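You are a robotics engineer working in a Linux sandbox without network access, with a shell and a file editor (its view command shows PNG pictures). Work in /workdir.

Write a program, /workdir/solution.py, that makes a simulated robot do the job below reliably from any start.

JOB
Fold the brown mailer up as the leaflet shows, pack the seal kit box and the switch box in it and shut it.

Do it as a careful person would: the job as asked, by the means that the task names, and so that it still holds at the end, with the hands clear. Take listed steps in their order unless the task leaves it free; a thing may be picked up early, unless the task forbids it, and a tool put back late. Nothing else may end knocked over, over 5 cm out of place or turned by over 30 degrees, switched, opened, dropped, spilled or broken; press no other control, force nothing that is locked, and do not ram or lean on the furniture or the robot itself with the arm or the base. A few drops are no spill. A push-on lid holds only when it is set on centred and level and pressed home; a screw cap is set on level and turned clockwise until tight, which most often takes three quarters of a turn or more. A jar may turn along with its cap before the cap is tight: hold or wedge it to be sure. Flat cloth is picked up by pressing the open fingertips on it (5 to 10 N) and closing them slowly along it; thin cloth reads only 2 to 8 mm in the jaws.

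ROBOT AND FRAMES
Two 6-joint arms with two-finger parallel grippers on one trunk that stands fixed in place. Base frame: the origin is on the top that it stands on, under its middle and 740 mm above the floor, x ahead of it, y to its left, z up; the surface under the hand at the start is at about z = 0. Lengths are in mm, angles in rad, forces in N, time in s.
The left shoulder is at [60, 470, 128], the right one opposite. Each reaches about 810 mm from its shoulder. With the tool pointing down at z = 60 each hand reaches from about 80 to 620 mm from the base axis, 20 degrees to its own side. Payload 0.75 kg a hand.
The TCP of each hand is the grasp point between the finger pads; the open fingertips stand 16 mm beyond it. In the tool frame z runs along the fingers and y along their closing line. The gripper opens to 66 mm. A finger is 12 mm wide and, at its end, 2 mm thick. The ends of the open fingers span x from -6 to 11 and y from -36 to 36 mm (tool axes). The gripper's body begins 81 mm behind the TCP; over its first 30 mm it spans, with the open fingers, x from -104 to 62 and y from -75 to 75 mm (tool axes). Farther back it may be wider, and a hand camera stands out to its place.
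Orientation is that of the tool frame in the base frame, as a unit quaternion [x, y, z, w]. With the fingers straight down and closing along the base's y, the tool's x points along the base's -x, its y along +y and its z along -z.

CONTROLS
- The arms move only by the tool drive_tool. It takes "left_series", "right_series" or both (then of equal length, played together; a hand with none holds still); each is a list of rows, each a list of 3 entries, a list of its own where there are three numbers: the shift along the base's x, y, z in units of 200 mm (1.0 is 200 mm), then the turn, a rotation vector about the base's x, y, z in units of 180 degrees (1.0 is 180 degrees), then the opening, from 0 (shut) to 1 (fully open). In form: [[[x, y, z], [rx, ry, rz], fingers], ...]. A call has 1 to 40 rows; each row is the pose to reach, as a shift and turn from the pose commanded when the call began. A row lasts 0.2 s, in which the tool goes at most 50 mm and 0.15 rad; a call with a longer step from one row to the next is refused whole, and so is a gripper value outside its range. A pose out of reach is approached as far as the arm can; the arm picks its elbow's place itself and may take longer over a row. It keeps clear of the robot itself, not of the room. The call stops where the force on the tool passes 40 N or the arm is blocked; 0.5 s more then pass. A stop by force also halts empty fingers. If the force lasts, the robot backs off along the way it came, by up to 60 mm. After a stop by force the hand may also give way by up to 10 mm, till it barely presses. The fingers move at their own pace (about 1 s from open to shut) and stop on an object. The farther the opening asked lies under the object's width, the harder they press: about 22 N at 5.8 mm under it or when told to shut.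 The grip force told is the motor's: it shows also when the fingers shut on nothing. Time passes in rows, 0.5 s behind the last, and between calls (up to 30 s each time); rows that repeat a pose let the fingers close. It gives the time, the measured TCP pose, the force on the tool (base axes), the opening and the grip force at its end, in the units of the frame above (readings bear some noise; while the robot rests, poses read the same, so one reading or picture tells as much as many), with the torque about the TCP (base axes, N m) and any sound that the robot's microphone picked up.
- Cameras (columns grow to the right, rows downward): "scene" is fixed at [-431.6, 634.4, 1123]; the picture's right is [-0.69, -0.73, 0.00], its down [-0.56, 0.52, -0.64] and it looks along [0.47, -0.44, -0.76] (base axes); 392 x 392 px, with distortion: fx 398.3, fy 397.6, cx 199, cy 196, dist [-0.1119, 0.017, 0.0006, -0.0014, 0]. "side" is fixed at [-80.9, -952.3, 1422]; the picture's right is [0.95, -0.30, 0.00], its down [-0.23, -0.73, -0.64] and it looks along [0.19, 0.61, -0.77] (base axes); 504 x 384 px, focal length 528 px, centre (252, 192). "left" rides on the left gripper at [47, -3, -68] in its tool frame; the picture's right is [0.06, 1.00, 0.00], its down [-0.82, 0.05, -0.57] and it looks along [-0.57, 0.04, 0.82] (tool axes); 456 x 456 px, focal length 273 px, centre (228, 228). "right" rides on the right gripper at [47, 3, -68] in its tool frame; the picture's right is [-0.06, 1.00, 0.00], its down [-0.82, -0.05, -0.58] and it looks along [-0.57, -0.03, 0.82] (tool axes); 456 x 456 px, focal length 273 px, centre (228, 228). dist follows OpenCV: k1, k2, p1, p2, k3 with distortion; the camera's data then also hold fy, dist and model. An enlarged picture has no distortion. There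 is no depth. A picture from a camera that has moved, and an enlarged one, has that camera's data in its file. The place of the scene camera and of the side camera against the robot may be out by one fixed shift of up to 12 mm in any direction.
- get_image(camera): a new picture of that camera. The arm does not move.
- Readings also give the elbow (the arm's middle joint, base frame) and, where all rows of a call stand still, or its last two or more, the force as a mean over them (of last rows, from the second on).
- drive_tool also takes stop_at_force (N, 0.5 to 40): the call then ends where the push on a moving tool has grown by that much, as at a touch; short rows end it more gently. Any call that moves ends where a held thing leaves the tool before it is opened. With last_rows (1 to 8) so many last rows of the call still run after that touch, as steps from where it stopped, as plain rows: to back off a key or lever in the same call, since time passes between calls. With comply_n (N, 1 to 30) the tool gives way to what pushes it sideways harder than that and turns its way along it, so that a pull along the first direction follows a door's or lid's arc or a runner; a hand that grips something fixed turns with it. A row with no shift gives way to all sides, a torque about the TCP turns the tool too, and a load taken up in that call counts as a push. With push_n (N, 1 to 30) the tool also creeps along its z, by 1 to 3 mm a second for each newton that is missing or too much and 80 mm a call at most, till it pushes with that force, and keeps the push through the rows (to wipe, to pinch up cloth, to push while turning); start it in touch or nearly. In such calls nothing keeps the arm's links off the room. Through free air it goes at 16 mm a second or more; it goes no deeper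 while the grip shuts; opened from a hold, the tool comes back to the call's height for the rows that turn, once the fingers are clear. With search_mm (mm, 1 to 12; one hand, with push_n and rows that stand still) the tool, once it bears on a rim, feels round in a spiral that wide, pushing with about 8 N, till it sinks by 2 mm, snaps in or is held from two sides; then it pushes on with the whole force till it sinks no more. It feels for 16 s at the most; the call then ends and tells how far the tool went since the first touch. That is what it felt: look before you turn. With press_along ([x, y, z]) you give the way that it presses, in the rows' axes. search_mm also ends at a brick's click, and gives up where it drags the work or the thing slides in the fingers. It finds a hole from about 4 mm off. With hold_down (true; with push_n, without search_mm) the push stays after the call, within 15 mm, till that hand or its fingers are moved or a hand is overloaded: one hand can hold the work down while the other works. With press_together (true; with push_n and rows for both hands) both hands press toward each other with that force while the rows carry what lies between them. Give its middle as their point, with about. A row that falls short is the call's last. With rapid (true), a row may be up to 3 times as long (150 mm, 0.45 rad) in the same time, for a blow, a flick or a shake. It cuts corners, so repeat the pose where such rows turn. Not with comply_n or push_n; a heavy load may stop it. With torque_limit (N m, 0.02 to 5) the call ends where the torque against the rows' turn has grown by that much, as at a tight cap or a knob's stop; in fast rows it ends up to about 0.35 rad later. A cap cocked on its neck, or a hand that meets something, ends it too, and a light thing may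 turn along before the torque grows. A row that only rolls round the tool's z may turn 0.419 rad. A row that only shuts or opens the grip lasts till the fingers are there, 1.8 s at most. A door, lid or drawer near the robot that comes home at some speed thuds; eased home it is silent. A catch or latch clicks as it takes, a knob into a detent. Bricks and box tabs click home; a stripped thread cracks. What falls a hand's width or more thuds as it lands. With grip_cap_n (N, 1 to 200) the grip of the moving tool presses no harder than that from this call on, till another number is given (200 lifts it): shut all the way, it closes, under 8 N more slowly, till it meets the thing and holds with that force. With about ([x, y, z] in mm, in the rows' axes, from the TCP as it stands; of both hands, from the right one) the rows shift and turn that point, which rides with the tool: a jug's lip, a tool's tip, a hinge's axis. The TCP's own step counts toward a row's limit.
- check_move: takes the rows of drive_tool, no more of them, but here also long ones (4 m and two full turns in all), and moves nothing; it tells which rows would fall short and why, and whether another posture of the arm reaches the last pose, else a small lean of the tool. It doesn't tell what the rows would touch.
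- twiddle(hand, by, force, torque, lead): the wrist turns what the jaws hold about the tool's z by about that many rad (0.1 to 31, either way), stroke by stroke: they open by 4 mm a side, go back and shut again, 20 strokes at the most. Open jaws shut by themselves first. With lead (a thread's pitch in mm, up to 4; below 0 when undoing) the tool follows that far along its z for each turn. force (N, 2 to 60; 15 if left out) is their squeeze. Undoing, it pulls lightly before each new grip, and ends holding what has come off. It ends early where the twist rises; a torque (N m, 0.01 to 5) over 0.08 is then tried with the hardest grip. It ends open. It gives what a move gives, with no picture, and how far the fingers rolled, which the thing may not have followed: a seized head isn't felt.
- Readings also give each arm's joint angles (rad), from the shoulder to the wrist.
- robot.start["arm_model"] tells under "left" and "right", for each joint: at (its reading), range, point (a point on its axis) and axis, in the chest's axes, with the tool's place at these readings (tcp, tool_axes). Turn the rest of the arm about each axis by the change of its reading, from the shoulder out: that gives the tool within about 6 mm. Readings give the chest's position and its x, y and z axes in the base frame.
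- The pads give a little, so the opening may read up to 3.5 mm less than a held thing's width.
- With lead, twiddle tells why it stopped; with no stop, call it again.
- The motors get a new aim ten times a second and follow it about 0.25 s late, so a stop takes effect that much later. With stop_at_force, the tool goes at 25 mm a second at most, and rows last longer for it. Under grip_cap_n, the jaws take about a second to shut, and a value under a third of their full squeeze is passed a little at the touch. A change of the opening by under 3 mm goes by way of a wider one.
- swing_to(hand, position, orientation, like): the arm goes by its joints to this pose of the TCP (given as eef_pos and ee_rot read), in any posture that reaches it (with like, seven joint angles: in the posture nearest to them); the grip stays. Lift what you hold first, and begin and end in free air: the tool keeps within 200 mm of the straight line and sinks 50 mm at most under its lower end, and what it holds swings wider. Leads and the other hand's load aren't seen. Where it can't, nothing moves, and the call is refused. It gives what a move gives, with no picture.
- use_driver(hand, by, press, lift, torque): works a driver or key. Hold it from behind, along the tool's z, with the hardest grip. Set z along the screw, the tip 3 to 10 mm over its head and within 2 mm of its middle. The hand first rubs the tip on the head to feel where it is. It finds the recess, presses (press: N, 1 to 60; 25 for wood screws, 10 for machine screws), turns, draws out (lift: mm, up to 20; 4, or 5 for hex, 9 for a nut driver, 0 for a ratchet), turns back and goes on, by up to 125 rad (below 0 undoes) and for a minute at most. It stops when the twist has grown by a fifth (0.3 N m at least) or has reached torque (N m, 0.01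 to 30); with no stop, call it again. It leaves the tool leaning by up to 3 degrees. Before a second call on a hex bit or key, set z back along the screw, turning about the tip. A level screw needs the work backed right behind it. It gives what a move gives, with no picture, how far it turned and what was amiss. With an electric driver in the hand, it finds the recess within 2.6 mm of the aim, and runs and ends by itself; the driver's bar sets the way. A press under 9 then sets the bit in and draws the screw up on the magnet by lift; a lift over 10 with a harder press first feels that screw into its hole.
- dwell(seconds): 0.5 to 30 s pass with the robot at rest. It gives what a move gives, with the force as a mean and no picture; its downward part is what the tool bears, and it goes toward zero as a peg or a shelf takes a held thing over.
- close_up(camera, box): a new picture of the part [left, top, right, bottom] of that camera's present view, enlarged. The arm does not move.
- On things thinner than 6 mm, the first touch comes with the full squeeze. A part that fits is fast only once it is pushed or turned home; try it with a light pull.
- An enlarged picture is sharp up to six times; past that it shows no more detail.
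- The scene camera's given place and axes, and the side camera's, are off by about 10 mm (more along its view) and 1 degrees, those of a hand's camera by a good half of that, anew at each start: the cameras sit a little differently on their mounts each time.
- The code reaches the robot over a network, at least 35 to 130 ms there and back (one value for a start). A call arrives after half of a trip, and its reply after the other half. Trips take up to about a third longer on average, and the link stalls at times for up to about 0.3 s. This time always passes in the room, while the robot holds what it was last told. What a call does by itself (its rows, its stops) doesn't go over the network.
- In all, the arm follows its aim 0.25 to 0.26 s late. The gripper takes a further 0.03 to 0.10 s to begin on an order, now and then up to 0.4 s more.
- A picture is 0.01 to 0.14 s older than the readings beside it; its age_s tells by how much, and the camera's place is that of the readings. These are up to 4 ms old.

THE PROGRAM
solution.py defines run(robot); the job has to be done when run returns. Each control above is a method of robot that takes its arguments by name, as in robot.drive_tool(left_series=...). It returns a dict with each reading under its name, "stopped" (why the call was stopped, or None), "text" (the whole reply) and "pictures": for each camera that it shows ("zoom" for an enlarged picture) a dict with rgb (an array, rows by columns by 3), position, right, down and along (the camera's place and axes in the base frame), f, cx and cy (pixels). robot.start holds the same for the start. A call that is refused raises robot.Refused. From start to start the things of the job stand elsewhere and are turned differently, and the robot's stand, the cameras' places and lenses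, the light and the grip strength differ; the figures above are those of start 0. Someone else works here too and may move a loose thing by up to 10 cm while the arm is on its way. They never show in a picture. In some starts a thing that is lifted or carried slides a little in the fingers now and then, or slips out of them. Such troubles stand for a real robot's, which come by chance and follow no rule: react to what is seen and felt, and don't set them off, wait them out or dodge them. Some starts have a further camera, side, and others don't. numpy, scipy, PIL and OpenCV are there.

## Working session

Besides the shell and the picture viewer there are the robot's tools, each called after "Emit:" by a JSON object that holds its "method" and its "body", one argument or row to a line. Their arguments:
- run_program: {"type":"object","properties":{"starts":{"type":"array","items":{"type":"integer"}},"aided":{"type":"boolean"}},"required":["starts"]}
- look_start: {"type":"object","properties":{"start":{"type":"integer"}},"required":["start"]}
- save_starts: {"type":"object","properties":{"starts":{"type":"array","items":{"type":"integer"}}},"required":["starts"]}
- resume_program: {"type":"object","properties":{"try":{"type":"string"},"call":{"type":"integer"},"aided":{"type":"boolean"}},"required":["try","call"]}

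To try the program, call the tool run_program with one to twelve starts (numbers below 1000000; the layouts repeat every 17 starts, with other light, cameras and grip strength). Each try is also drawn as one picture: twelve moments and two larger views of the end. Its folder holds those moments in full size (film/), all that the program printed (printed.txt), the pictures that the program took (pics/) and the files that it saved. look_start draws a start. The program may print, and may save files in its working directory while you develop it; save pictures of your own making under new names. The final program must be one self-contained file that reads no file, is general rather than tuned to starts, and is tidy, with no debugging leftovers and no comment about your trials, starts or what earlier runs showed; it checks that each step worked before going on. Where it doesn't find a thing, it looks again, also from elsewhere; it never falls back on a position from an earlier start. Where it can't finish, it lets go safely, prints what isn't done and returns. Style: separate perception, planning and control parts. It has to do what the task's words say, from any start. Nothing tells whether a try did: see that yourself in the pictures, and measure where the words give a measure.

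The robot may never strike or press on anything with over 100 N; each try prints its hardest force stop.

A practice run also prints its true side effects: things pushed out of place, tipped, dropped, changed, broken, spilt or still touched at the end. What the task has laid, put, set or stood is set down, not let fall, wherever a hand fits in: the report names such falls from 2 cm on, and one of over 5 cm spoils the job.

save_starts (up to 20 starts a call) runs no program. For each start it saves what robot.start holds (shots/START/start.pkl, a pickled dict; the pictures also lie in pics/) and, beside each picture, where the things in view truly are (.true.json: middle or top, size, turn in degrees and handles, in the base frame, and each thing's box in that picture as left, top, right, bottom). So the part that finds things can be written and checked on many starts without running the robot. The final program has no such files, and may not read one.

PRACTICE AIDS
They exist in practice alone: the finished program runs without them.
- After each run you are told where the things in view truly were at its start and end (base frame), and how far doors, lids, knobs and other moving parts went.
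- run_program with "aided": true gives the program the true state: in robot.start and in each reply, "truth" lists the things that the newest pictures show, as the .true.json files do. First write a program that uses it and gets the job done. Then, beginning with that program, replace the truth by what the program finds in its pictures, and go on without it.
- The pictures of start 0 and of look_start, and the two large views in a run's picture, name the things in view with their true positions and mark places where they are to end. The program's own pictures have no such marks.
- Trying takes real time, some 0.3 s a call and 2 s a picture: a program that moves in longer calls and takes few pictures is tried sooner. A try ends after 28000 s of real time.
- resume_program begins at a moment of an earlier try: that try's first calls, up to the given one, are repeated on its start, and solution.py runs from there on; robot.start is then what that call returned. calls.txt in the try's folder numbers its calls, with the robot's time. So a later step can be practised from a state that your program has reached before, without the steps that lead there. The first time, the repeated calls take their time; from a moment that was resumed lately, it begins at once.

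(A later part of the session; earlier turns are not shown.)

```bash
cd /workdir && ls && wc -l src/*.py && ls dev2 tools && cat dev2/harness.py && cat dev2/x3.py
```

```text
cal.pkl
dev
dev2
fits.pkl
pics
runs
shots
solution.py
src
start0
tools
view
  105 src/10_geometry.py
   95 src/20_mailer.py
  133 src/30_arm.py
  154 src/40_planner.py
  149 src/50_motion.py
  399 src/60_vision.py
  190 src/65_eyes.py
  250 src/70_paths.py
  584 src/80_job.py
 2059 total
dev2:
dbg.py
harness.py
trueeyes.py
x1.py
x2.py
x3.py
x4.py
x5.py
x6.py

tools:
dry.py
dry2.py
dryall.sh
kfit.py
layouts.py
ld.py
lg.sh
lib.py
mk.sh
mk2.sh
mont.py
opt.py
pl.py
pnp.py
show.py
summ.py
t1.py
t10.py
t11.py
t12.py
t13.py
t14.py
t15.py
t16.py
t17.py
t18.py
t19.py
t2.py
t20.py
t21.py
t22.py
t3.py
t4.py
t5.py
t6.py
t7.py
t8.py
t9.py
vz.py

# ---- practice harness
import pickle,os,time,sys
np.set_printoptions(precision=1,suppress=True,linewidth=200)
TRUTH_NAME={'back':'back wall','front':'front wall','lid':'lid','tuck':'tuck flap'}
for _n in SIGN: TRUTH_NAME.update({_n+' wing':_n+' lid wing',_n+' back ear':_n+' back ear',_n+' front ear':_n+' front ear',_n+' outer':_n+' outer wall',_n+' top':_n+' wall top',_n+' inner':_n+' inner wall'})
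SHORT={n:''.join(w[0] for w in n.split()) if ' ' in n else n[:2] for n in CREASES}
def log(*a):
    with open('log.txt','a') as f: f.write(' '.join(map(str,a))+'\n')
def things(r):
    t=r.get('truth') or []
    if isinstance(t,dict): t=t['things']
    return {x['name'].replace('brown mailer ',''):x for x in t}
def brief(m,ref=None): return 'M(%.0f,%.0f,%.0f) '%(m.x,m.y,m.yaw)+' '.join('%s=%.0f'%(SHORT[n],m[n]) for n in CREASES if (abs(m[n])>2 if ref is None else abs(m[n]-ref[n])>1.5))
class Proxy:
    """counts calls, keeps the newest truth"""
    def __init__(s,robot): s.robot=robot; s.n=0; s.start=robot.start; s.Refused=robot.Refused; s.T={}; s.note(robot.start); s.dry=bool(robot.start.get('dry')); s.shown=None
    def note(s,r):
        T=things(r); s.T.update(T); s.fresh=set(T)
    def __getattr__(s,k):
        f=getattr(s.robot,k)
        def call(**kw):
            s.n+=1
            r=f(**kw); s.note(r); return r
        return call
    def truth(s):
        T=s.T; t=T['brown mailer']; A={n:T[k]['now'] for n,k in TRUTH_NAME.items() if k in T}; yaw=t['yaw']+90
        m=Mailer(*t['centre'][:2],yaw,A); a=[];b=[]
        for n,(u,v) in CENTRE.items():
            k=TRUTH_NAME.get(n,'brown mailer')
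            if k in s.fresh and t['tilt']<1.5: a.append(Mailer(0,0,0,A).point(n,u,v)[:2]); b.append(T[k]['centre'][:2])
        if len(a)>5:
            a=np.array(a); b=np.array(b,float); a0=a-a.mean(0); b0=b-b.mean(0); th=np.arctan2((a0[:,0]*b0[:,1]-a0[:,1]*b0[:,0]).sum(),(a0*b0).sum())
            c=b.mean(0)-rot_z(th)[:2,:2]@a.mean(0)
            if abs(wrapped(np.degrees(th)-yaw))<1: m=m.placed(*c,np.degrees(th))
        return m
CENTRE={'base':(0,0),'back':(95.5,0),'lid':(189.6,0),'tuck':(279.7,0),'front':(-95,0)}
for _n,_s in SIGN.items(): CENTRE.update({_n+' outer':(0,132.4*_s),_n+' top':(0,169.9*_s),_n+' inner':(0,206.5*_s),_n+' wing':(189.6,112.5*_s),_n+' back ear':(94.2,122.6*_s),_n+' front ear':(-94.2,122.6*_s)})
def spy():
    call=Rig.call
    def logged(s,control,hands=(),**kw):
        why=''
        try: call(s,control,hands,**kw)
        except Mishap as e: why=' MISHAP %s'%e; raise
        finally:
            r=s.reading; R=s.robot; txt=''
            for h in hands:
                a=s.arms[h]; P,Q=a.pose(s.joints(h)); P0,Q0=a.pose(a.q)
                txt+=' %s e%.0f/%.0f F%s g%.1f/%.0f'%(h[0],np.linalg.norm(P-P0),np.degrees(np.linalg.norm(rotvec(Q.T@Q0))),str(np.round(r[h+'_wrist_force']).astype(int)).replace('  ',' '),r[h+'_finger_gap'],r[h+'_grip_force'])
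            if 'brown mailer' in R.T and not R.dry:
                m=R.truth(); t=R.T['brown mailer']; txt+=' '+brief(m,R.shown)+(' tilt%d z%d'%(t['tilt'],t['centre'][2]) if t['tilt']>1.5 or t['centre'][2]>3 else ''); R.shown=m
            ex=[l for l in r['text'].split('\n') if l and not l.startswith(('left_','right_','chest','time','stops so')) and 'joints allow' not in l]
            log('%d %.0fs %s%s%s%s'%(R.n,r['time'],control[:2],txt,why,' NOTE %s'%str(ex)[:200] if ex else ''))
    Rig.call=logged
    choose=Planner.choose
    def chosen(s,options,path_of,touched=(),beside_other=False):
        t=time.process_time(); p=choose(s,options,path_of,touched,beside_other)
        if sys._getframe(2).f_code.co_name=='starting_place': return p
        W=s.margins(p.hand,path_of(*p.option),p.flipped,touched,s.other_arm(p.hand) if beside_other else None)
        log('  plan',str(p.option).replace('np.float64','')[:130],'flip' if p.flipped else '','%.0f'%p.margin,{k:int(v) for k,v in sorted(W.items(),key=lambda t:t[1]) if v<15},'%.1fs'%(time.process_time()-t)); return p
    Planner.choose=chosen
def which():
    return int(os.environ['DRY']) if 'DRY' in os.environ else int(os.getcwd().split('start')[-1])
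def diff(m,t,tol=3.5): return 'd(%.1f,%.1f,%.1f) '%(m.x-t.x,m.y-t.y,wrapped(m.yaw-t.yaw))+' '.join('%s=%.0f/%.0f'%(SHORT[n],m[n],t[n]) for n in CREASES if abs(m[n]-t[n])>tol)
print=log
_vinit=View.__init__
def _keep(s,picture,position,axes):
    _vinit(s,picture,position,axes); s.picture=picture
View.__init__=_keep
def pack_views(views): return [dict(png=cv2.imencode('.png',v.picture['rgb'])[1],f=v.f,c=v.centre,position=v.position,axes=v.axes) for v in views]
def state(m): return (m.x,m.y,m.yaw,m.angles)
def snap(s,m,half=170,at=(0,0,50)):
    if not s.rig.robot.dry:
        for c in s.fixed: s.fixed_view(c,m.at(*at)+cuboid((-half*.6,half*.6),(-half*.6,half*.6),(-40,40)))
Eyes.snap=snap
def spy_eyes(R):
    global fitted
    fit=fitted
    def fitted(guesses,views,doubtful):
        t=time.process_time(); m=fit(guesses,views,doubtful); T=R.truth() if R.T else m
        log('  look',brief(m),'|',diff(m,T),'share %.2f %.1fs'%(share_found(m,views),time.process_time()-t))
        pickle.dump(dict(views=pack_views(views),guesses=[state(g) for g in guesses],doubtful=list(doubtful),truth=state(T),fit=state(m)),open('look_%03d.pkl'%R.n,'wb')); return m
    cal=Eyes.calibrate
    def calibrate(s,attempt):
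        t=time.process_time(); m,views=cal(s,attempt); T=R.truth() if R.T else m
        log('  calibrated',brief(m),'|',diff(m,T),list(s.fixed),'%.0fs'%(time.process_time()-t),[np.degrees(a.errors[:6]).round(1) for a in s.rig.arms.values()])
        pickle.dump(dict(views=pack_views(views),blank=state(m),truth=state(T),T=R.T,errors={h:a.errors for h,a in s.rig.arms.items()}),open('calib.pkl','wb')); return m,views
    Eyes.calibrate=calibrate
    global fit_box
    fb=fit_box
    def fit_box(guess,view):
        b=fb(guess,view); t=R.T.get(guess.name)
        log('  box',guess.name,b and '(%.0f,%.0f,%.0f)'%b[1:4],t and b and 'd(%.1f,%.1f,%.1f)'%(b.x-t['centre'][0],b.y-t['centre'][1],wrapped(b.yaw-t['yaw'],180)) or t and t['centre'])
        pickle.dump(dict(views=pack_views([view]),guess=tuple(guess),truth=t),open('box_%03d.pkl'%R.n,'wb')); return b
    global is_elsewhere
    ie=is_elsewhere
    def is_elsewhere(m,views):
        r=ie(m,views)
        if r: log('  ELSEWHERE',brief(m)); pickle.dump(dict(views=pack_views(views),guess=state(m)),open('else_%03d.pkl'%R.n,'wb'))
        return r
class Enough(Exception): pass
def spy_steps(R,until=None):
    att=Job.attempt
    def attempt(s,step):
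        if until and until in step.name: raise Enough
        log('#### %s at call %d'%(step.name,R.n)); keep(s,R); att(s,step)
    Job.attempt=attempt
def dry_eyes(R):
    Eyes.has_moved=lambda s,m:False; Eyes.hand_view=lambda s,h:None; Eyes.fixed_view=lambda s,n,p=None:None
    global fitted,share_found,fit_box,spot_box
    fitted=lambda g,v,d:g[0]; share_found=lambda m,v:1; fit_box=lambda g,v:g
    def spot_box(name,views,cells,floor):
        t=R.T[name]; return TB[0].boxes.get(name) or Box(name,*t['centre'][:2],t['yaw'],0.)
    TB=[]
    def calibrate(s,attempt):
        m=R.truth(); s.survey(0); t=Table.__new__(Table); t.top=(t.CELLS[...,0]>-45).astype(np.uint8); t.heights=np.zeros(t.top.shape); t.boxes={}; L=R.T.get('mailer leaflet')
        if L:
            d=(t.CELLS-L['centre'])@yawed(L['yaw']); t.heights=np.where((abs(d[...,0])<210)&(abs(d[...,1])<97),np.minimum(265,(d[...,1]+100)*2.6),0)
        t.update(); s.planner.table=t; TB.append(t)
        for h in SIGN:
            for q in s.calibration_postures(h,m,14): s.rig.travel_to(h,q,None)
            s.rig.rise(h,.1)
        return m,[]
    Eyes.calibrate=calibrate
def keep(J,R):
    if R.dry: return
    t=J.planner.table
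    pickle.dump(dict(arms={h:dict(vars(a)) for h,a in J.rig.arms.items()},eyes={k:v for k,v in vars(J.eyes).items() if k in('whole','fixed','mounts')},mailer=state(J.mailer),table=(t.top,t.heights,{k:tuple(b) for k,b in t.boxes.items()}),reading={k:v for k,v in J.rig.reading.items() if k!='pictures'},T=R.T),open('state_%03d.pkl'%R.n,'wb'))
def resumed(robot,run,call):
    '''the job as it stood at that call of that try'''
    spy(); d=pickle.load(open('/workdir/runs/%s/state_%03d.pkl'%(run,call),'rb')); R=Proxy(robot); R.n=call; R.T={**d['T'],**R.T}
    R.start=d['reading']; J=Job.__new__(Job); J.rig=Rig(R); J.planner=J.rig.planner; J.guesses=[]; J.zone=None; J.mailer=Mailer(*d['mailer'])
    for h,a in J.rig.arms.items():
        vars(a).update(d['arms'][h])
        if isinstance(a.commanded,tuple): a.commanded=solve_joints(h,*a.commanded,a.q[4]<0)
    J.eyes=Eyes.__new__(Eyes); vars(J.eyes).update(d['eyes'],rig=J.rig,planner=J.planner)
    t=J.planner.table=Table.__new__(Table); t.top,t.heights,b=d['table']; t.boxes={k:Box(*v) for k,v in b.items()}; t.update()
    spy_eyes(R); return J,R
def guarded(f):
    try: f(); log('DONE')
    except Enough: log('ENOUGH')
    except (Mishap,Unfinished) as e: log('FAILED',e)
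    except Exception:
        import traceback; log('CRASH',traceback.format_exc())
def go_on(robot,run,call,until=None):
    J,R=resumed(robot,run,call); spy_steps(R,until); guarded(J.work); return J,R
def staged(robot,until=None):
    spy(); R=Proxy(robot); J=Job(R)
    if R.dry: robot.job=J; dry_eyes(R)
    spy_eyes(R) if not R.dry else None
    spy_steps(R,until)
    guarded(lambda:(J.get_ready(),J.work()))
def run(robot):
    staged(robot)
```

```bash
cd /workdir && cat src/80_job.py
```

```text
# =============================================================== the job

TRIES = 4
CARRY = 95.0
Step = namedtuple('Step', 'name done action creases')


class Job:
    def __init__(self, robot):
        self.rig = Rig(robot)
        self.planner = self.rig.planner
        self.eyes = Eyes(self.rig)
        self.mailer = None
        self.guesses = []
        self.zone = None

    def expect(self, angles, place=None):
        """What the next look may show, the latest guess first."""
        guess = (self.guesses or [self.mailer])[0].bent(angles)
        self.guesses.insert(0, guess.placed(*place) if place else guess)

    def look(self, doubtful=()):
        """See how the mailer is now; boxes that lie in it have moved with it."""
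        before, table = self.mailer, self.planner.table
        self.mailer = self.eyes.mailer(self.guesses + [before], doubtful)
        self.guesses = []
        for box in list(table.boxes.values()):
            if box.floor > 0 and is_packed(box, before):
                x, y, _ = self.mailer.at(*before.local((box.x, box.y, 0)))
                table.note(box._replace(x=x, y=y, yaw=box.yaw + self.mailer.yaw - before.yaw))

    def attempt(self, step):
        """Do a step and look at the outcome."""
        try:
            step.action()
        except Mishap as mishap:
            print(f'{step.name}: {mishap}')
            self.withdraw()
        self.look(step.creases)

    def work(self):
        """Always do the first step that is not done, so that one which came undone is done again."""
        tries = Counter()
        while True:
            step = next((step for step in self.steps() if not step.done), None)
            if step is None:
                return
            tries[step.name] += 1
            if tries[step.name] > TRIES:
                raise Unfinished(step.name)
            self.attempt(step)

    def withdraw(self):
        """Let go of whatever the hands touch, and draw them back."""
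        for hand, arm in self.rig.arms.items():
            self.rig.press(hand, 0)
            if self.rig.here(hand).P[2] < 260:
                for move in (lambda: self.let_go(hand, min(FULL_GAP, self.rig.gap(hand) + 16)),
                             lambda: self.lift_off(hand, 60)):
                    try:
                        move()
                    except Mishap as mishap:
                        print(f'drawing back: {mishap}')

    def get_ready(self):
        for attempt in range(TRIES):
            try:
                self.mailer, views = self.eyes.calibrate(attempt)
                for name in BOX_SIZES:
                    self.find_box(name, spot_box(name, views, Table.CELLS, 0.0))
                self.look()
                return
            except Mishap as mishap:
                print(f'getting ready: {mishap}')
        raise Unfinished('finding the mailer and the boxes')

    def find_box(self, name, guess):
        """Look closely where a box is thought to be; if it is not there, look over the whole table."""
        for attempt in range(TRIES):
            box = guess and self.eyes.box(guess, self.mailer)
            if box:
                self.planner.table.note(box)
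                return box
            guess = spot_box(name, self.eyes.survey(-0.25 * attempt), Table.CELLS, 0.0)
        raise Mishap(f'the {name} is not to be seen')

    def slide(self, plan, ways, newtons):
        """Press the fingertips on something, and draw it along."""
        rig, hand = self.rig, plan.hand
        rig.grip(hand, ways[0].gap)
        self.approach(plan, shifted(ways[0], 50 * UP))
        rig.follow(hand, [shifted(ways[0], height * UP) for height in (14, 5, 0)])
        rig.press(hand, newtons)
        rig.follow(hand, ways[:1] + ways, step=8, turn=3)
        self.lift_off(hand, 60)

    def slide_box(self, box):
        goal = reachable_place(self.planner.table.without(box.name), box)
        heading = np.degrees(np.arctan2(*shoulder_offset(box)[::-1]))

        def path(hand, turn, lean):
            return [sliding_way((at.x, at.y, box_corners(at)[:, 2].max()), heading + turn, lean, 24, self.mailer)
                    for at in (box, goal)]

        plan = self.choose(product(SIGN, (0, 180), range(-45, 46, 15)), path, ('things',))
        self.slide(plan, path(*plan.option), 7)
        self.planner.table.note(goal)

    def slide_mailer(self, place):
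        states = self.mailer.sliding_to(place)

        def path(hand, u, v, turn, every=3):
            return [sliding_way(state.at(u, v * SIGN[hand], CARD), state.yaw + turn, 0, FULL_GAP, state)
                    for state in states[:-1:every] + states[-1:]]

        spots = ((60, 0), (60, 55), (120, 0), (0, 40)) if self.mailer['back'] < 8 else ((-15, 0), (-15, 30))
        plan = self.choose([(hand, *spot, turn) for hand, spot, turn in product(SIGN, spots, range(0, 360, 45))], path)
        self.expect({}, place)
        self.slide(plan, path(*plan.option, 1), 16)

    def carry_mailer(self):
        """Take the mailer back to the work place by its standing front wall."""
        states = self.mailer.sliding_to(WORK_PLACE)

        def path(hand, v, slant, facing, every=3):
            grasp = Grasp('front', (-WALL_U - 46, v), 180 - slant * SIGN[hand], facing)
            ways = [pinch_way(state, grasp) for state in states[:-1:every] + states[-1:]]
            return [backed(ways[0], 70)] + ways

        plan = self.choose(product(SIGN, (-30, 30), (0, 15, 30), (1, -1)), path, ['front'])
        ways = path(*plan.option, 1)[1:]
        self.take_hold(plan, ways[0], 24)
        self.expect({}, WORK_PLACE)
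        self.rig.follow(plan.hand, ways, step=10, turn=4)
        self.let_go(plan.hand)

    def move_box(self, box, stops_of):
        """Pick a box up and set it down; stops_of(turn) gives the places that it passes over, its goal last.

        A box that lies out of reach for this is slid nearer first.
        """
        rig, table = self.rig, self.planner.table
        width = BOX_SIZES[box.name][1]

        def picking(hand, turn):
            return [box_way(box, turn, height, FULL_GAP, self.mailer) for height in (6, CARRY)]

        def path(hand, turn):
            stops = stops_of(turn)
            heights = [(box, 6), (box, CARRY)] + [(stop, CARRY) for stop in stops] + [(stops[-1], 6)]
            return [box_way(at, turn, height, width + 12, self.mailer) for at, height in heights]

        for _ in range(2):
            if self.planner.choose(product(SIGN, (0, 180)), picking, ('things',)).margin < -3:
                self.slide_box(box)
                box = self.find_box(box.name, table.boxes[box.name])
        plan = self.choose(product(SIGN, (0, 180)), path, ('things',))
        hand, turn = plan.option
        rig.open(hand)
        rig.travel(hand, box_way(box, turn, CARRY, FULL_GAP), plan.flipped, self.mailer)
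        seen = fit_box(box, self.eyes.hand_view(hand))
        if seen is None or np.hypot(seen.x - box.x, seen.y - box.y) > 12:
            raise Mishap(f'the {box.name} has moved')
        box, stops = seen._replace(yaw=box.yaw + wrapped(seen.yaw - box.yaw, 180)), stops_of(turn)
        goal = stops[-1]
        rig.follow(hand, [box_way(box, turn, height, width + 15) for height in (70, 40, 14, 5)])
        rig.grip(hand, 0, 18)
        rig.follow(hand, [box_way(at, turn, CARRY, 0) for at in (box, *stops)], step=25)
        if abs(rig.gap(hand) - width) > 6:
            raise Mishap(f'the {box.name} is not in the fingers')
        held = fit_box(goal._replace(floor=goal.floor + CARRY - 5), self.eyes.hand_view(hand)) or goal
        along = rig.here(hand).R[:, 0]
        slid = np.clip((held.x - goal.x, held.y - goal.y, 0) @ along, -8, 18) * along
        rig.follow(hand, [shifted(box_way(goal, turn, height, 0), -slid) for height in (CARRY, 70, 25, 10, 5)])
        rig.grip(hand, width + 9)
        table.note(goal)
        rig.follow(hand, [shifted(rig.here(hand), 115 * UP)], step=30)
        rig.open(hand)
        return fit_box(goal, self.eyes.hand_view(hand))

    def pack(self, name):
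        """Lay a box in the mailer, lengthwise from front to back, beside the other one."""
        table, mailer = self.planner.table, self.mailer
        box = self.find_box(name, table.boxes[name])
        across = {other.name: mailer.local((other.x, other.y, 0))[1]
                  for other in table.boxes.values() if other is box or is_packed(other, mailer)}
        own = np.sign(across.pop(name))
        side = -np.sign(*across.values()) if across else own

        def stops(turn):
            return [Box(name, *mailer.at(u, v, 0)[:2], mailer.yaw - turn, CARD) for u, v in ((-8, 230 * own), (4, 30 * side))]

        seen = self.move_box(box, stops)
        if seen is None:
            raise Mishap(f'the {name} is not where it was set down')
        table.note(seen)

    def clear_away(self, name):
        """Move a box out of the room that the mailer needs."""
        table = self.planner.table
        box = self.find_box(name, table.boxes[name])
        if clearance(box, self.zone) <= 45:
            goal = parking_place(table.without(name), box, self.zone)
            self.move_box(box, lambda turn: [goal._replace(yaw=180 - turn)])
            self.find_box(name, goal)

    @staticmethod
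    def fit(plan):
        if plan.margin < -15:
            raise Mishap('no hand has room for this')
        return plan

    def choose(self, options, path_of, touched=(), beside_other=False):
        return self.fit(self.planner.choose(options, path_of, touched, beside_other))

    def approach(self, plan, w):
        """Go to where a hand starts its work, and make sure that the mailer has not been moved meanwhile."""
        self.rig.travel(plan.hand, w, plan.flipped, self.mailer)
        if self.eyes.has_moved(self.mailer):
            raise Mishap('the mailer has moved')

    def take_hold(self, plan, w, opening, thickness=CARD):
        """Bring the open fingers over a panel along their own length, and pinch it."""
        rig, hand = self.rig, plan.hand
        w = w._replace(gap=opening)
        self.approach(plan, backed(w, 70))
        rig.follow(hand, [backed(w, 60), backed(w, 45), backed(w, 30), w], step=15)
        rig.grip(hand, 0)
        if not thickness / 3 < rig.gap(hand) < thickness + 3:
            raise Mishap('the card is not between the fingers')

    def let_go(self, hand, opening=20.0):
        self.rig.grip(hand, opening)
        self.rig.follow(hand, [backed(self.rig.here(hand), 70)])

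    def lift_ear(self, ear):
        """Bend a flat ear up between the fingertips of one hand, so that a finger fits under it."""
        rig, s = self.rig, PANELS[ear].outward[1]

        def path(hand, facing):
            return [span_way(self.mailer, ear, facing, *key) for key in ((0, 4, 90), (-3, 0, 3), (22, 0, 4), (43, 0, 4))]

        plan = self.choose(product(SIGN, (1, -1)), path, (ear,))
        hand, facing = plan.option
        self.approach(plan, span_way(self.mailer, ear, facing, -6, 6, 70))
        rig.follow(hand, [span_way(self.mailer, ear, facing, -6, 6, 30)])
        outer = rig.feel(hand, span_way(self.mailer, ear, facing, -6, 6, SPAN * sin(6)), fingertip(SPAN, -s * facing))
        inner = rig.feel(hand, span_way(self.mailer, ear, facing, 2, 2, CARD), fingertip(SPAN, s * facing))
        level = np.degrees((outer - inner - CARD + 0.6) / SPAN)

        def at(tilt, outward, height, gap=SPAN):
            return span_way(self.mailer, ear, facing, level + tilt, outward, inner + height, gap)

        for tilt, nudge, hover in ((28, -3, 3.8), (45, -7, 6.0)):
            rig.follow(hand, [at(-0.7, nudge + 11, z) for z in (14, 8, hover)])
            rig.follow(hand, [at(-0.7, nudge, hover)], step=2)
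            rig.press(hand, 20)
            rig.follow(hand, [at(0, nudge, 3)])
            rig.follow(hand, [at(0, nudge, 3, SPAN - 7)], grip_cap_n=5)
            rig.follow(hand, [at(a, nudge, 3 + 1.5 * sin(a), SPAN - 7 - 0.2 * a) for (a,) in tween([[0], [tilt]], 3)[1:]])
            rig.press(hand, 0)
            rig.follow(hand, [at(tilt, nudge, 8, FULL_GAP)])
            rig.follow(hand, [at(tilt, nudge + 2, 30, FULL_GAP)])
        rig.follow(hand, [at(0, 2, 80, FULL_GAP)])
        self.expect({ear: 22})

    def raise_wall(self, end):
        """Raise the front or back wall by one of its ears, and bend it on till it stands by itself."""
        rig = self.rig
        side = self.fit(plan_raising(self.planner, self.mailer, end)).hand
        ear = f'{side} {end} ear'
        for _ in range(2):
            if self.mailer[ear] < 13 and self.mailer[end] < 12:
                self.lift_ear(ear)
                self.look([ear])
        plan = self.fit(plan_raising(self.planner, self.mailer, end, [side], (32, 36, 40, 45, 50)))
        lifting, bending, standing = raising_ways(self.mailer, end, *plan.option)
        self.take_hold(plan, lifting[0], FULL_GAP)
        self.expect({end: 25, ear: 20})
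        rig.follow(side, lifting)
        self.expect({end: 85, ear: 0}, WORK_PLACE)
        if np.linalg.norm(bending[0].P - lifting[-1].P) > 15:
            rig.follow(side, [shifted(lifting[-1], 15 * UP), shifted(bending[0], 15 * UP)], step=12, turn=4)
        rig.follow(side, bending)
        rig.wait(25)
        rig.follow(side, standing)
        self.let_go(side)

    def fold_ear(self, side, end):
        ear = f'{side} {end} ear'
        creases, start = (end, ear), (self.mailer[end], self.mailer[ear])
        keys = [start] + ([(78, 35), (80, 130)] if end == 'back' else [(88, 70), (88, 143)])

        def path(hand, grasp):
            ways = fold_ways(self.mailer, grasp, creases, keys, 10)
            return [backed(ways[0], 70)] + ways

        slants = (28, 40, 44, 48, 52) if end == 'back' else (60, 68, 75)
        grasps = [ear_grasp(side, end, height, out, slant, facing) for (height, out), slant, facing
                  in product(((44, 38), (34, 43), (50, 30)), slants, (1, -1))]
        plan = self.choose(product([side], grasps), path, (ear, f'{side} wing'))
        grasp = plan.option[1]
        ways = fold_ways(self.mailer, grasp, creases, keys)
        self.hold_down(OTHER[side], 0, -200 * SIGN[side])
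        self.take_hold(plan, ways[0], 30)
        self.expect({ear: 78})
        self.rig.follow(side, ways)
        self.rig.wait(18)
        self.rig.follow(side, fold_ways(self.mailer, grasp, creases, [keys[-1], (min(start[0], 89), 82)]))
        self.let_go(side)
        self.lift_off(OTHER[side])

    def hold_down(self, hand, u, v):
        """Closed fingertips press the mailer onto the table."""
        def path(hand, turn):
            R = self.mailer.axes @ aim(UP, (cos(turn), sin(turn), 0))
            return [way(self.mailer.at(u, v, w), R, 0, self.mailer) for w in (130, 15, 6, 2)]

        plan = self.choose([(hand, 0 if abs(v) < 100 else 90 * SIGN[hand])], path)
        ways = path(*plan.option)
        self.rig.grip(hand, 0)
        self.approach(plan, ways[0])
        self.rig.follow(hand, ways)
        self.rig.press(hand, 18)
        self.rig.follow(hand, ways[-1:])

    def lift_off(self, hand, height=130.0):
        self.rig.press(hand, 0)
        self.rig.follow(hand, [shifted(self.rig.here(hand), height * UP)], step=30)

    def hold_front(self, hand):
        """Pinch the front wall from above, on the hand's own side; gives the waypoint."""
        s = SIGN[hand]

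        def path(hand, slant, facing):
            w = pinch_way(self.mailer, Grasp('front', (-WALL_U - 46, 35 * s), 180 - s * slant, facing))
            return [backed(w, 70), w]

        plan = self.choose(product([hand], (15, 25, 35), (1, -1)), path, ['front'])
        w = path(*plan.option)[1]
        self.take_hold(plan, w, 24)
        return w

    def lift_flap(self, side):
        """One hand tips the mailer back, so that the other gets under a flat side flap and bends it up."""
        rig, holder, outward = self.rig, OTHER[side], self.mailer.axes[:, 1] * SIGN[side]

        def path(hand, facing):
            return [roll_way(self.mailer, side, facing, 0, -34, *key) for key in tween(FLAP_UP, 5)]

        plan = self.choose(product([side], (1, -1)), path, [f'{side} inner'])
        ways, edge = path(*plan.option), flap_edge(self.mailer, side, -34)
        under = way((*edge[:2], 4.5), ways[0].R, 0)
        rig.grip(side, 0)
        rig.travel(side, shifted(under, 30 * outward + 50 * UP), plan.flipped, self.mailer)
        rig.follow(side, [shifted(under, 22 * outward + 8 * UP), shifted(under, 14 * outward)])
        hold = self.hold_front(holder)
        rig.follow(holder, [turned_about(hold, self.mailer.at(WALL_U, 0, 0), self.mailer.axes[:, 1], 10)], step=5)
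        rig.follow(side, [shifted(under, -5 * outward), shifted(under, 14 * UP - 6 * outward)], step=6)
        rig.follow(holder, [hold], step=5)
        rig.press(holder, 12)
        rig.follow(holder, [hold])
        self.expect({f'{side} outer': 26})
        rig.follow(side, ways[2:], step=10)
        rig.wait(5)
        rig.follow(side, [shifted(ways[-1], 70 * outward)])
        rig.press(holder, 0)
        self.let_go(holder)

    def brace(self, hand):
        """Bear down on both ears of one side and draw them together: that sets both end walls upright."""
        rig, ears = self.rig, [f'{hand} {end} ear' for end in END]
        upright = self.mailer.bent({'back': 91, 'front': 91, **dict.fromkeys(ears, 87)})

        def path(hand, slope):
            lowering = [brace_way(self.mailer, hand, slope, FULL_GAP, lift) for lift in (60, 8, 0)]
            return lowering + [brace_way(upright, hand, slope, 44)]

        plan = self.choose(product([hand], (4, 7, 10)), path, ears)
        *lowering, first, last = path(*plan.option)
        rig.open(hand)
        self.approach(plan, lowering[0])
        rig.follow(hand, lowering + [first], step=12)
        rig.press(hand, 14)
        rig.follow(hand, [first])
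        for share in (0.25, 0.5, 0.75, 1):
            rig.follow(hand, [shifted(first, share * (last.P - first.P))._replace(gap=first.gap + share * (last.gap - first.gap))],
                       grip_cap_n=200, loose=True)
        return upright

    def hold_side(self, hand):
        """Pinch the finished side wall from above and bear down on it."""
        def path(hand, facing, lean):
            w = clamp_way(self.mailer, hand, facing, lean, -26, 90, 26, 10)
            return [backed(w, 70), w]

        plan = self.choose(product([hand], (1, -1), (-12, -8, 8, 12)), path, [f'{hand} {part}' for part in SIDE_PARTS])
        w = path(*plan.option)[1]
        self.take_hold(plan, w, 30, 10)
        self.rig.press(hand, 14)
        self.rig.follow(hand, [w._replace(gap=0)])

    def roll_wall(self, side):
        """Raise a side wall over the ears, roll its inner half down, and press the tabs into their slots."""
        rig, holder = self.rig, OTHER[side]
        if is_rolled(self.mailer, holder):
            self.hold_side(holder)
            mailer = self.mailer
        else:
            mailer = self.brace(holder)
        outward = mailer.axes[:, 1] * SIGN[side]

        def leading(grip, keys, step):
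            return [roll_way(mailer, side, *grip, *key) for key in tween(keys, step)]

        def closing(grip, step):
            return [roll_down_way(mailer, side, *grip, *key) for key in tween(ROLL_DOWN, step)]

        def path(hand, *grip):
            return leading(grip, ROLL_UP + ROLL_OVER[1:], 70) + closing(grip, 70)

        plan = self.choose(product([side], (1, -1), (-12, -8, -4, 4, 8), (-26, -18)), path,
                           [f'{side} {part}' for part in SIDE_PARTS], True)
        grip = plan.option[1:]
        edge = flap_edge(mailer, side, grip[2])
        ways = [w for w in leading(grip, ROLL_UP, 5) if flap_edge(w.mailer, side, 0)[2] > edge[2] - 8]
        ways = ways or leading(grip, ROLL_UP[-1:], 5)
        under = way((*edge[:2], max(edge[2] - 14, 5)), ways[0].R, 0)
        rig.grip(side, 0)
        rig.travel(side, shifted(under, 30 * outward + 50 * UP), plan.flipped, mailer)
        rig.follow(side, [shifted(under, 18 * outward + 3 * UP), shifted(under, 6 * outward), shifted(under, -7 * outward)], step=8)
        self.expect({f'{side} outer': 50, f'{side} top': 50, f'{side} inner': 40})
        rig.follow(side, ways + leading(grip, ROLL_OVER, 5), step=10, loose=True)
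        rig.follow(side, closing(grip, 5), loose=True)
        self.expect({'back': 89, 'front': 89, **{f'{side} {part}': 90 for part in SIDE_PARTS}})
        self.seat_tabs(side, lambda elevation, gap: clamp_way(mailer, side, *grip, elevation, 45, gap), outward)
        rig.press(holder, 0)
        if is_rolled(self.mailer, holder):
            self.let_go(holder, 30)
        else:
            self.lift_off(holder, 60)

    def seat_tabs(self, side, clamp, outward):
        """Rock the squeezing fingers so that the tabs ride over the floor and click into their slots."""
        rig = self.rig
        rig.heard = ''
        rig.grip(side, 0)
        for _ in range(TRIES):
            for elevation in (85, 82, 88, 93):
                if rig.heard.count('click') < 2 and (elevation < 90 or rig.gap(side) < 9.8):
                    rig.follow(side, [clamp(elevation, rig.gap(side))._replace(gap=0)], hold=1, loose=True)
        if rig.gap(side) > 9.8:
            raise Mishap('the inner wall does not close')
        rig.follow(side, [clamp(88, rig.gap(side))._replace(gap=24)], hold=1, loose=True)
        w = rig.here(side)
        top = way((*(w.P - 2.0 * outward)[:2], WALL_TOP + CARD / 2), w.R, 0)
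        rig.follow(side, [shifted(top, 12 * UP)._replace(gap=24)])
        rig.grip(side, 0)
        rig.follow(side, [shifted(top, 3 * UP)])
        rig.press(side, 16)
        rig.follow(side, [top], hold=1)
        self.lift_off(side, 40)

    def steady(self, hand):
        """From the side, closed fingers bear on the top of a side wall, out of the way of wings and lid."""
        s = SIGN[hand]

        def path(hand, slope, facing):
            R = self.mailer.axes @ aim((0, s * cos(slope), sin(slope)), facing * UP)
            return [way(self.mailer.at(-32, 92 * s, WALL_TOP + 6 + lift), R, 0, self.mailer) for lift in (60, 14, 5, 0)]

        plan = self.choose(product([hand], (32, 38), (1, -1)), path, [f'{hand} {part}' for part in SIDE_PARTS])
        ways = path(*plan.option)
        self.rig.grip(hand, 0)
        self.approach(plan, ways[0])
        self.rig.follow(hand, ways)
        self.rig.press(hand, 14)
        self.rig.follow(hand, ways[-1:])

    def bend(self, side, grasps, creases, keys, rest):
        """Pinch a flap of the lid, lead it through the key angles, let the crease set, and bring it to rest."""
        keys = [[self.mailer[crease] for crease in creases]] + keys

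        def path(hand, grasp):
            ways = fold_ways(self.mailer, grasp, creases, keys, 14)
            return [backed(ways[0], 60)] + ways

        self.steady(OTHER[side])
        plan = self.choose(product([side], grasps), path, [grasps[0].panel], True)
        grasp = plan.option[1]
        ways = fold_ways(self.mailer, grasp, creases, keys)
        self.take_hold(plan, ways[0], 30)
        self.expect(dict(zip(creases, rest)))
        self.rig.follow(side, ways)
        self.rig.wait(18)
        self.rig.follow(side, fold_ways(self.mailer, grasp, creases, [keys[-1], rest]))
        self.let_go(side)
        self.lift_off(OTHER[side], 60)

    def fold_wing(self, side):
        grasps = [wing_grasp(side, 80, 44, slant, facing) for slant, facing in product((45, 52, 60), (1, -1))]
        lid = self.mailer['lid']
        self.bend(side, grasps, ('lid', f'{side} wing', 'tuck'), [(max(lid, 12), 90, 0), (max(lid, 22), 155, -12)], (lid + 3, 96, 0))

    def fold_tuck(self):
        side, lid = 'left' if self.mailer.y > 0 else 'right', self.mailer['lid']
        grasps = [tuck_grasp(side, slant, facing) for slant, facing in product((25, 35, 45, 60), (1, -1))]
        self.bend(side, grasps, ('lid', 'tuck'), [(min(lid + 8, 30), 100)], (min(lid, 35), 60))

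    def shut_lid(self):
        """Bring the lid down by its tuck, squeeze the tuck in behind the front wall, and press the lid home."""
        rig, mailer = self.rig, self.mailer
        now = mailer['lid'] + mailer['back'] - 90
        keys = [key for key in tween(TUCKING, 4) if key[0] >= min(now, 50) - 4]

        def path(hand, *grip, every=3):
            ways = [tucking_way(mailer, hand, *grip, *key) for key in keys[::every]]
            return [backed(ways[0], 50)._replace(mailer=mailer)] + ways + [shutting_way(mailer, hand, *grip, *key) for key in SHUTTING]

        plan = self.choose(product(SIGN, (1, -1), (14, 20, 26)), path, ('tuck', 'lid'))
        hand = plan.hand
        self.steady(OTHER[hand])
        above, *ways = path(*plan.option, every=1)[:-len(SHUTTING)]
        rig.grip(hand, above.gap)
        rig.travel(hand, above, plan.flipped, mailer)
        self.expect({'lid': 45, 'tuck': 65})
        for k in range(0, len(ways), 4):
            rig.follow(hand, ways[k:k + 4], step=8, loose=True)
        self.eyes.snap(mailer, 150)
        rig.follow(hand, [shutting_way(mailer, *plan.option, *SHUTTING[0], gap) for (gap,) in tween([[ways[-1].gap], [FULL_GAP]], 5)], loose=True)
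        self.expect({'back': 90, 'lid': 88, 'tuck': 90, 'left wing': 92, 'right wing': 92})
        ways = [shutting_way(mailer, *plan.option, *key) for key in tween(SHUTTING, 3)]
        rig.follow(hand, ways, step=6)
        rig.press(hand, 10)
        rig.follow(hand, ways[-1:])
        self.eyes.snap(mailer, 150)
        rig.wait(30)
        self.lift_off(OTHER[hand], 60)
        self.lift_off(hand, 80)

    def steps(self):
        """The steps in their order, each with whether it is done as things now stand."""
        mailer, boxes = self.mailer, self.planner.table.boxes
        if mailer['back'] < 8:
            place = starting_place(Planner(self.rig.arms, self.planner.table.without(*boxes)), mailer)
            self.zone = folding_zone(mailer, place)
            for name in sorted(boxes, key=lambda name: abs(np.linalg.norm(shoulder_offset(boxes[name])) - 380)):
                yield Step(f'clearing the {name} away', clearance(boxes[name], self.zone) > 45,
                           partial(self.clear_away, name), [])
            yield Step('sliding the blank into reach', is_at(mailer, place, 1, 1), partial(self.slide_mailer, place), [])
        shut = mailer['lid'] + mailer['back'] > 174
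        for end in END:
            yield Step(f'raising the {end} wall', mailer[end] > 64, partial(self.raise_wall, end),
                       [end] + [f'{side} {end} ear' for side in SIGN])
            move = self.carry_mailer if mailer['front'] > 64 else partial(self.slide_mailer, WORK_PLACE)
            yield Step('bringing the mailer back', is_at(mailer, WORK_PLACE, 36, 12) or mailer['lid'] > 30, move, [])
        for end, side in product(END, SIGN):
            ear = f'{side} {end} ear'
            yield Step(f'folding the {ear} in', mailer[ear] > 62 or is_rolled(mailer, side),
                       partial(self.fold_ear, side, end), [ear])
        for side in SIGN:
            yield Step(f'lifting the {side} flap', flap_edge(mailer, side, 0)[2] > 30 or is_rolled(mailer, side),
                       partial(self.lift_flap, side), [f'{side} outer'])
        for side in SIGN:
            yield Step(f'rolling the {side} wall', is_rolled(mailer, side), partial(self.roll_wall, side),
                       [f'{side} outer', f'{side} inner'])
        for name in BOX_SIZES:
            yield Step(f'packing the {name}', is_packed(boxes[name], mailer), partial(self.pack, name), [])
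        for side in SIGN:
            wing = f'{side} wing'
            yield Step(f'folding the {wing} in', shut or mailer[wing] > 82, partial(self.fold_wing, side), ['lid', wing])
        yield Step('folding the tuck in', mailer['tuck'] > 45, self.fold_tuck, ['lid', 'tuck'])
        yield Step('shutting the lid', shut, self.shut_lid, ['lid', 'tuck'])


def run(robot):
    job = Job(robot)
    try:
        job.get_ready()
        job.work()
    except (Mishap, Unfinished) as trouble:
        job.withdraw()
        print(f'Not done: {trouble}, and the steps after it.')
```

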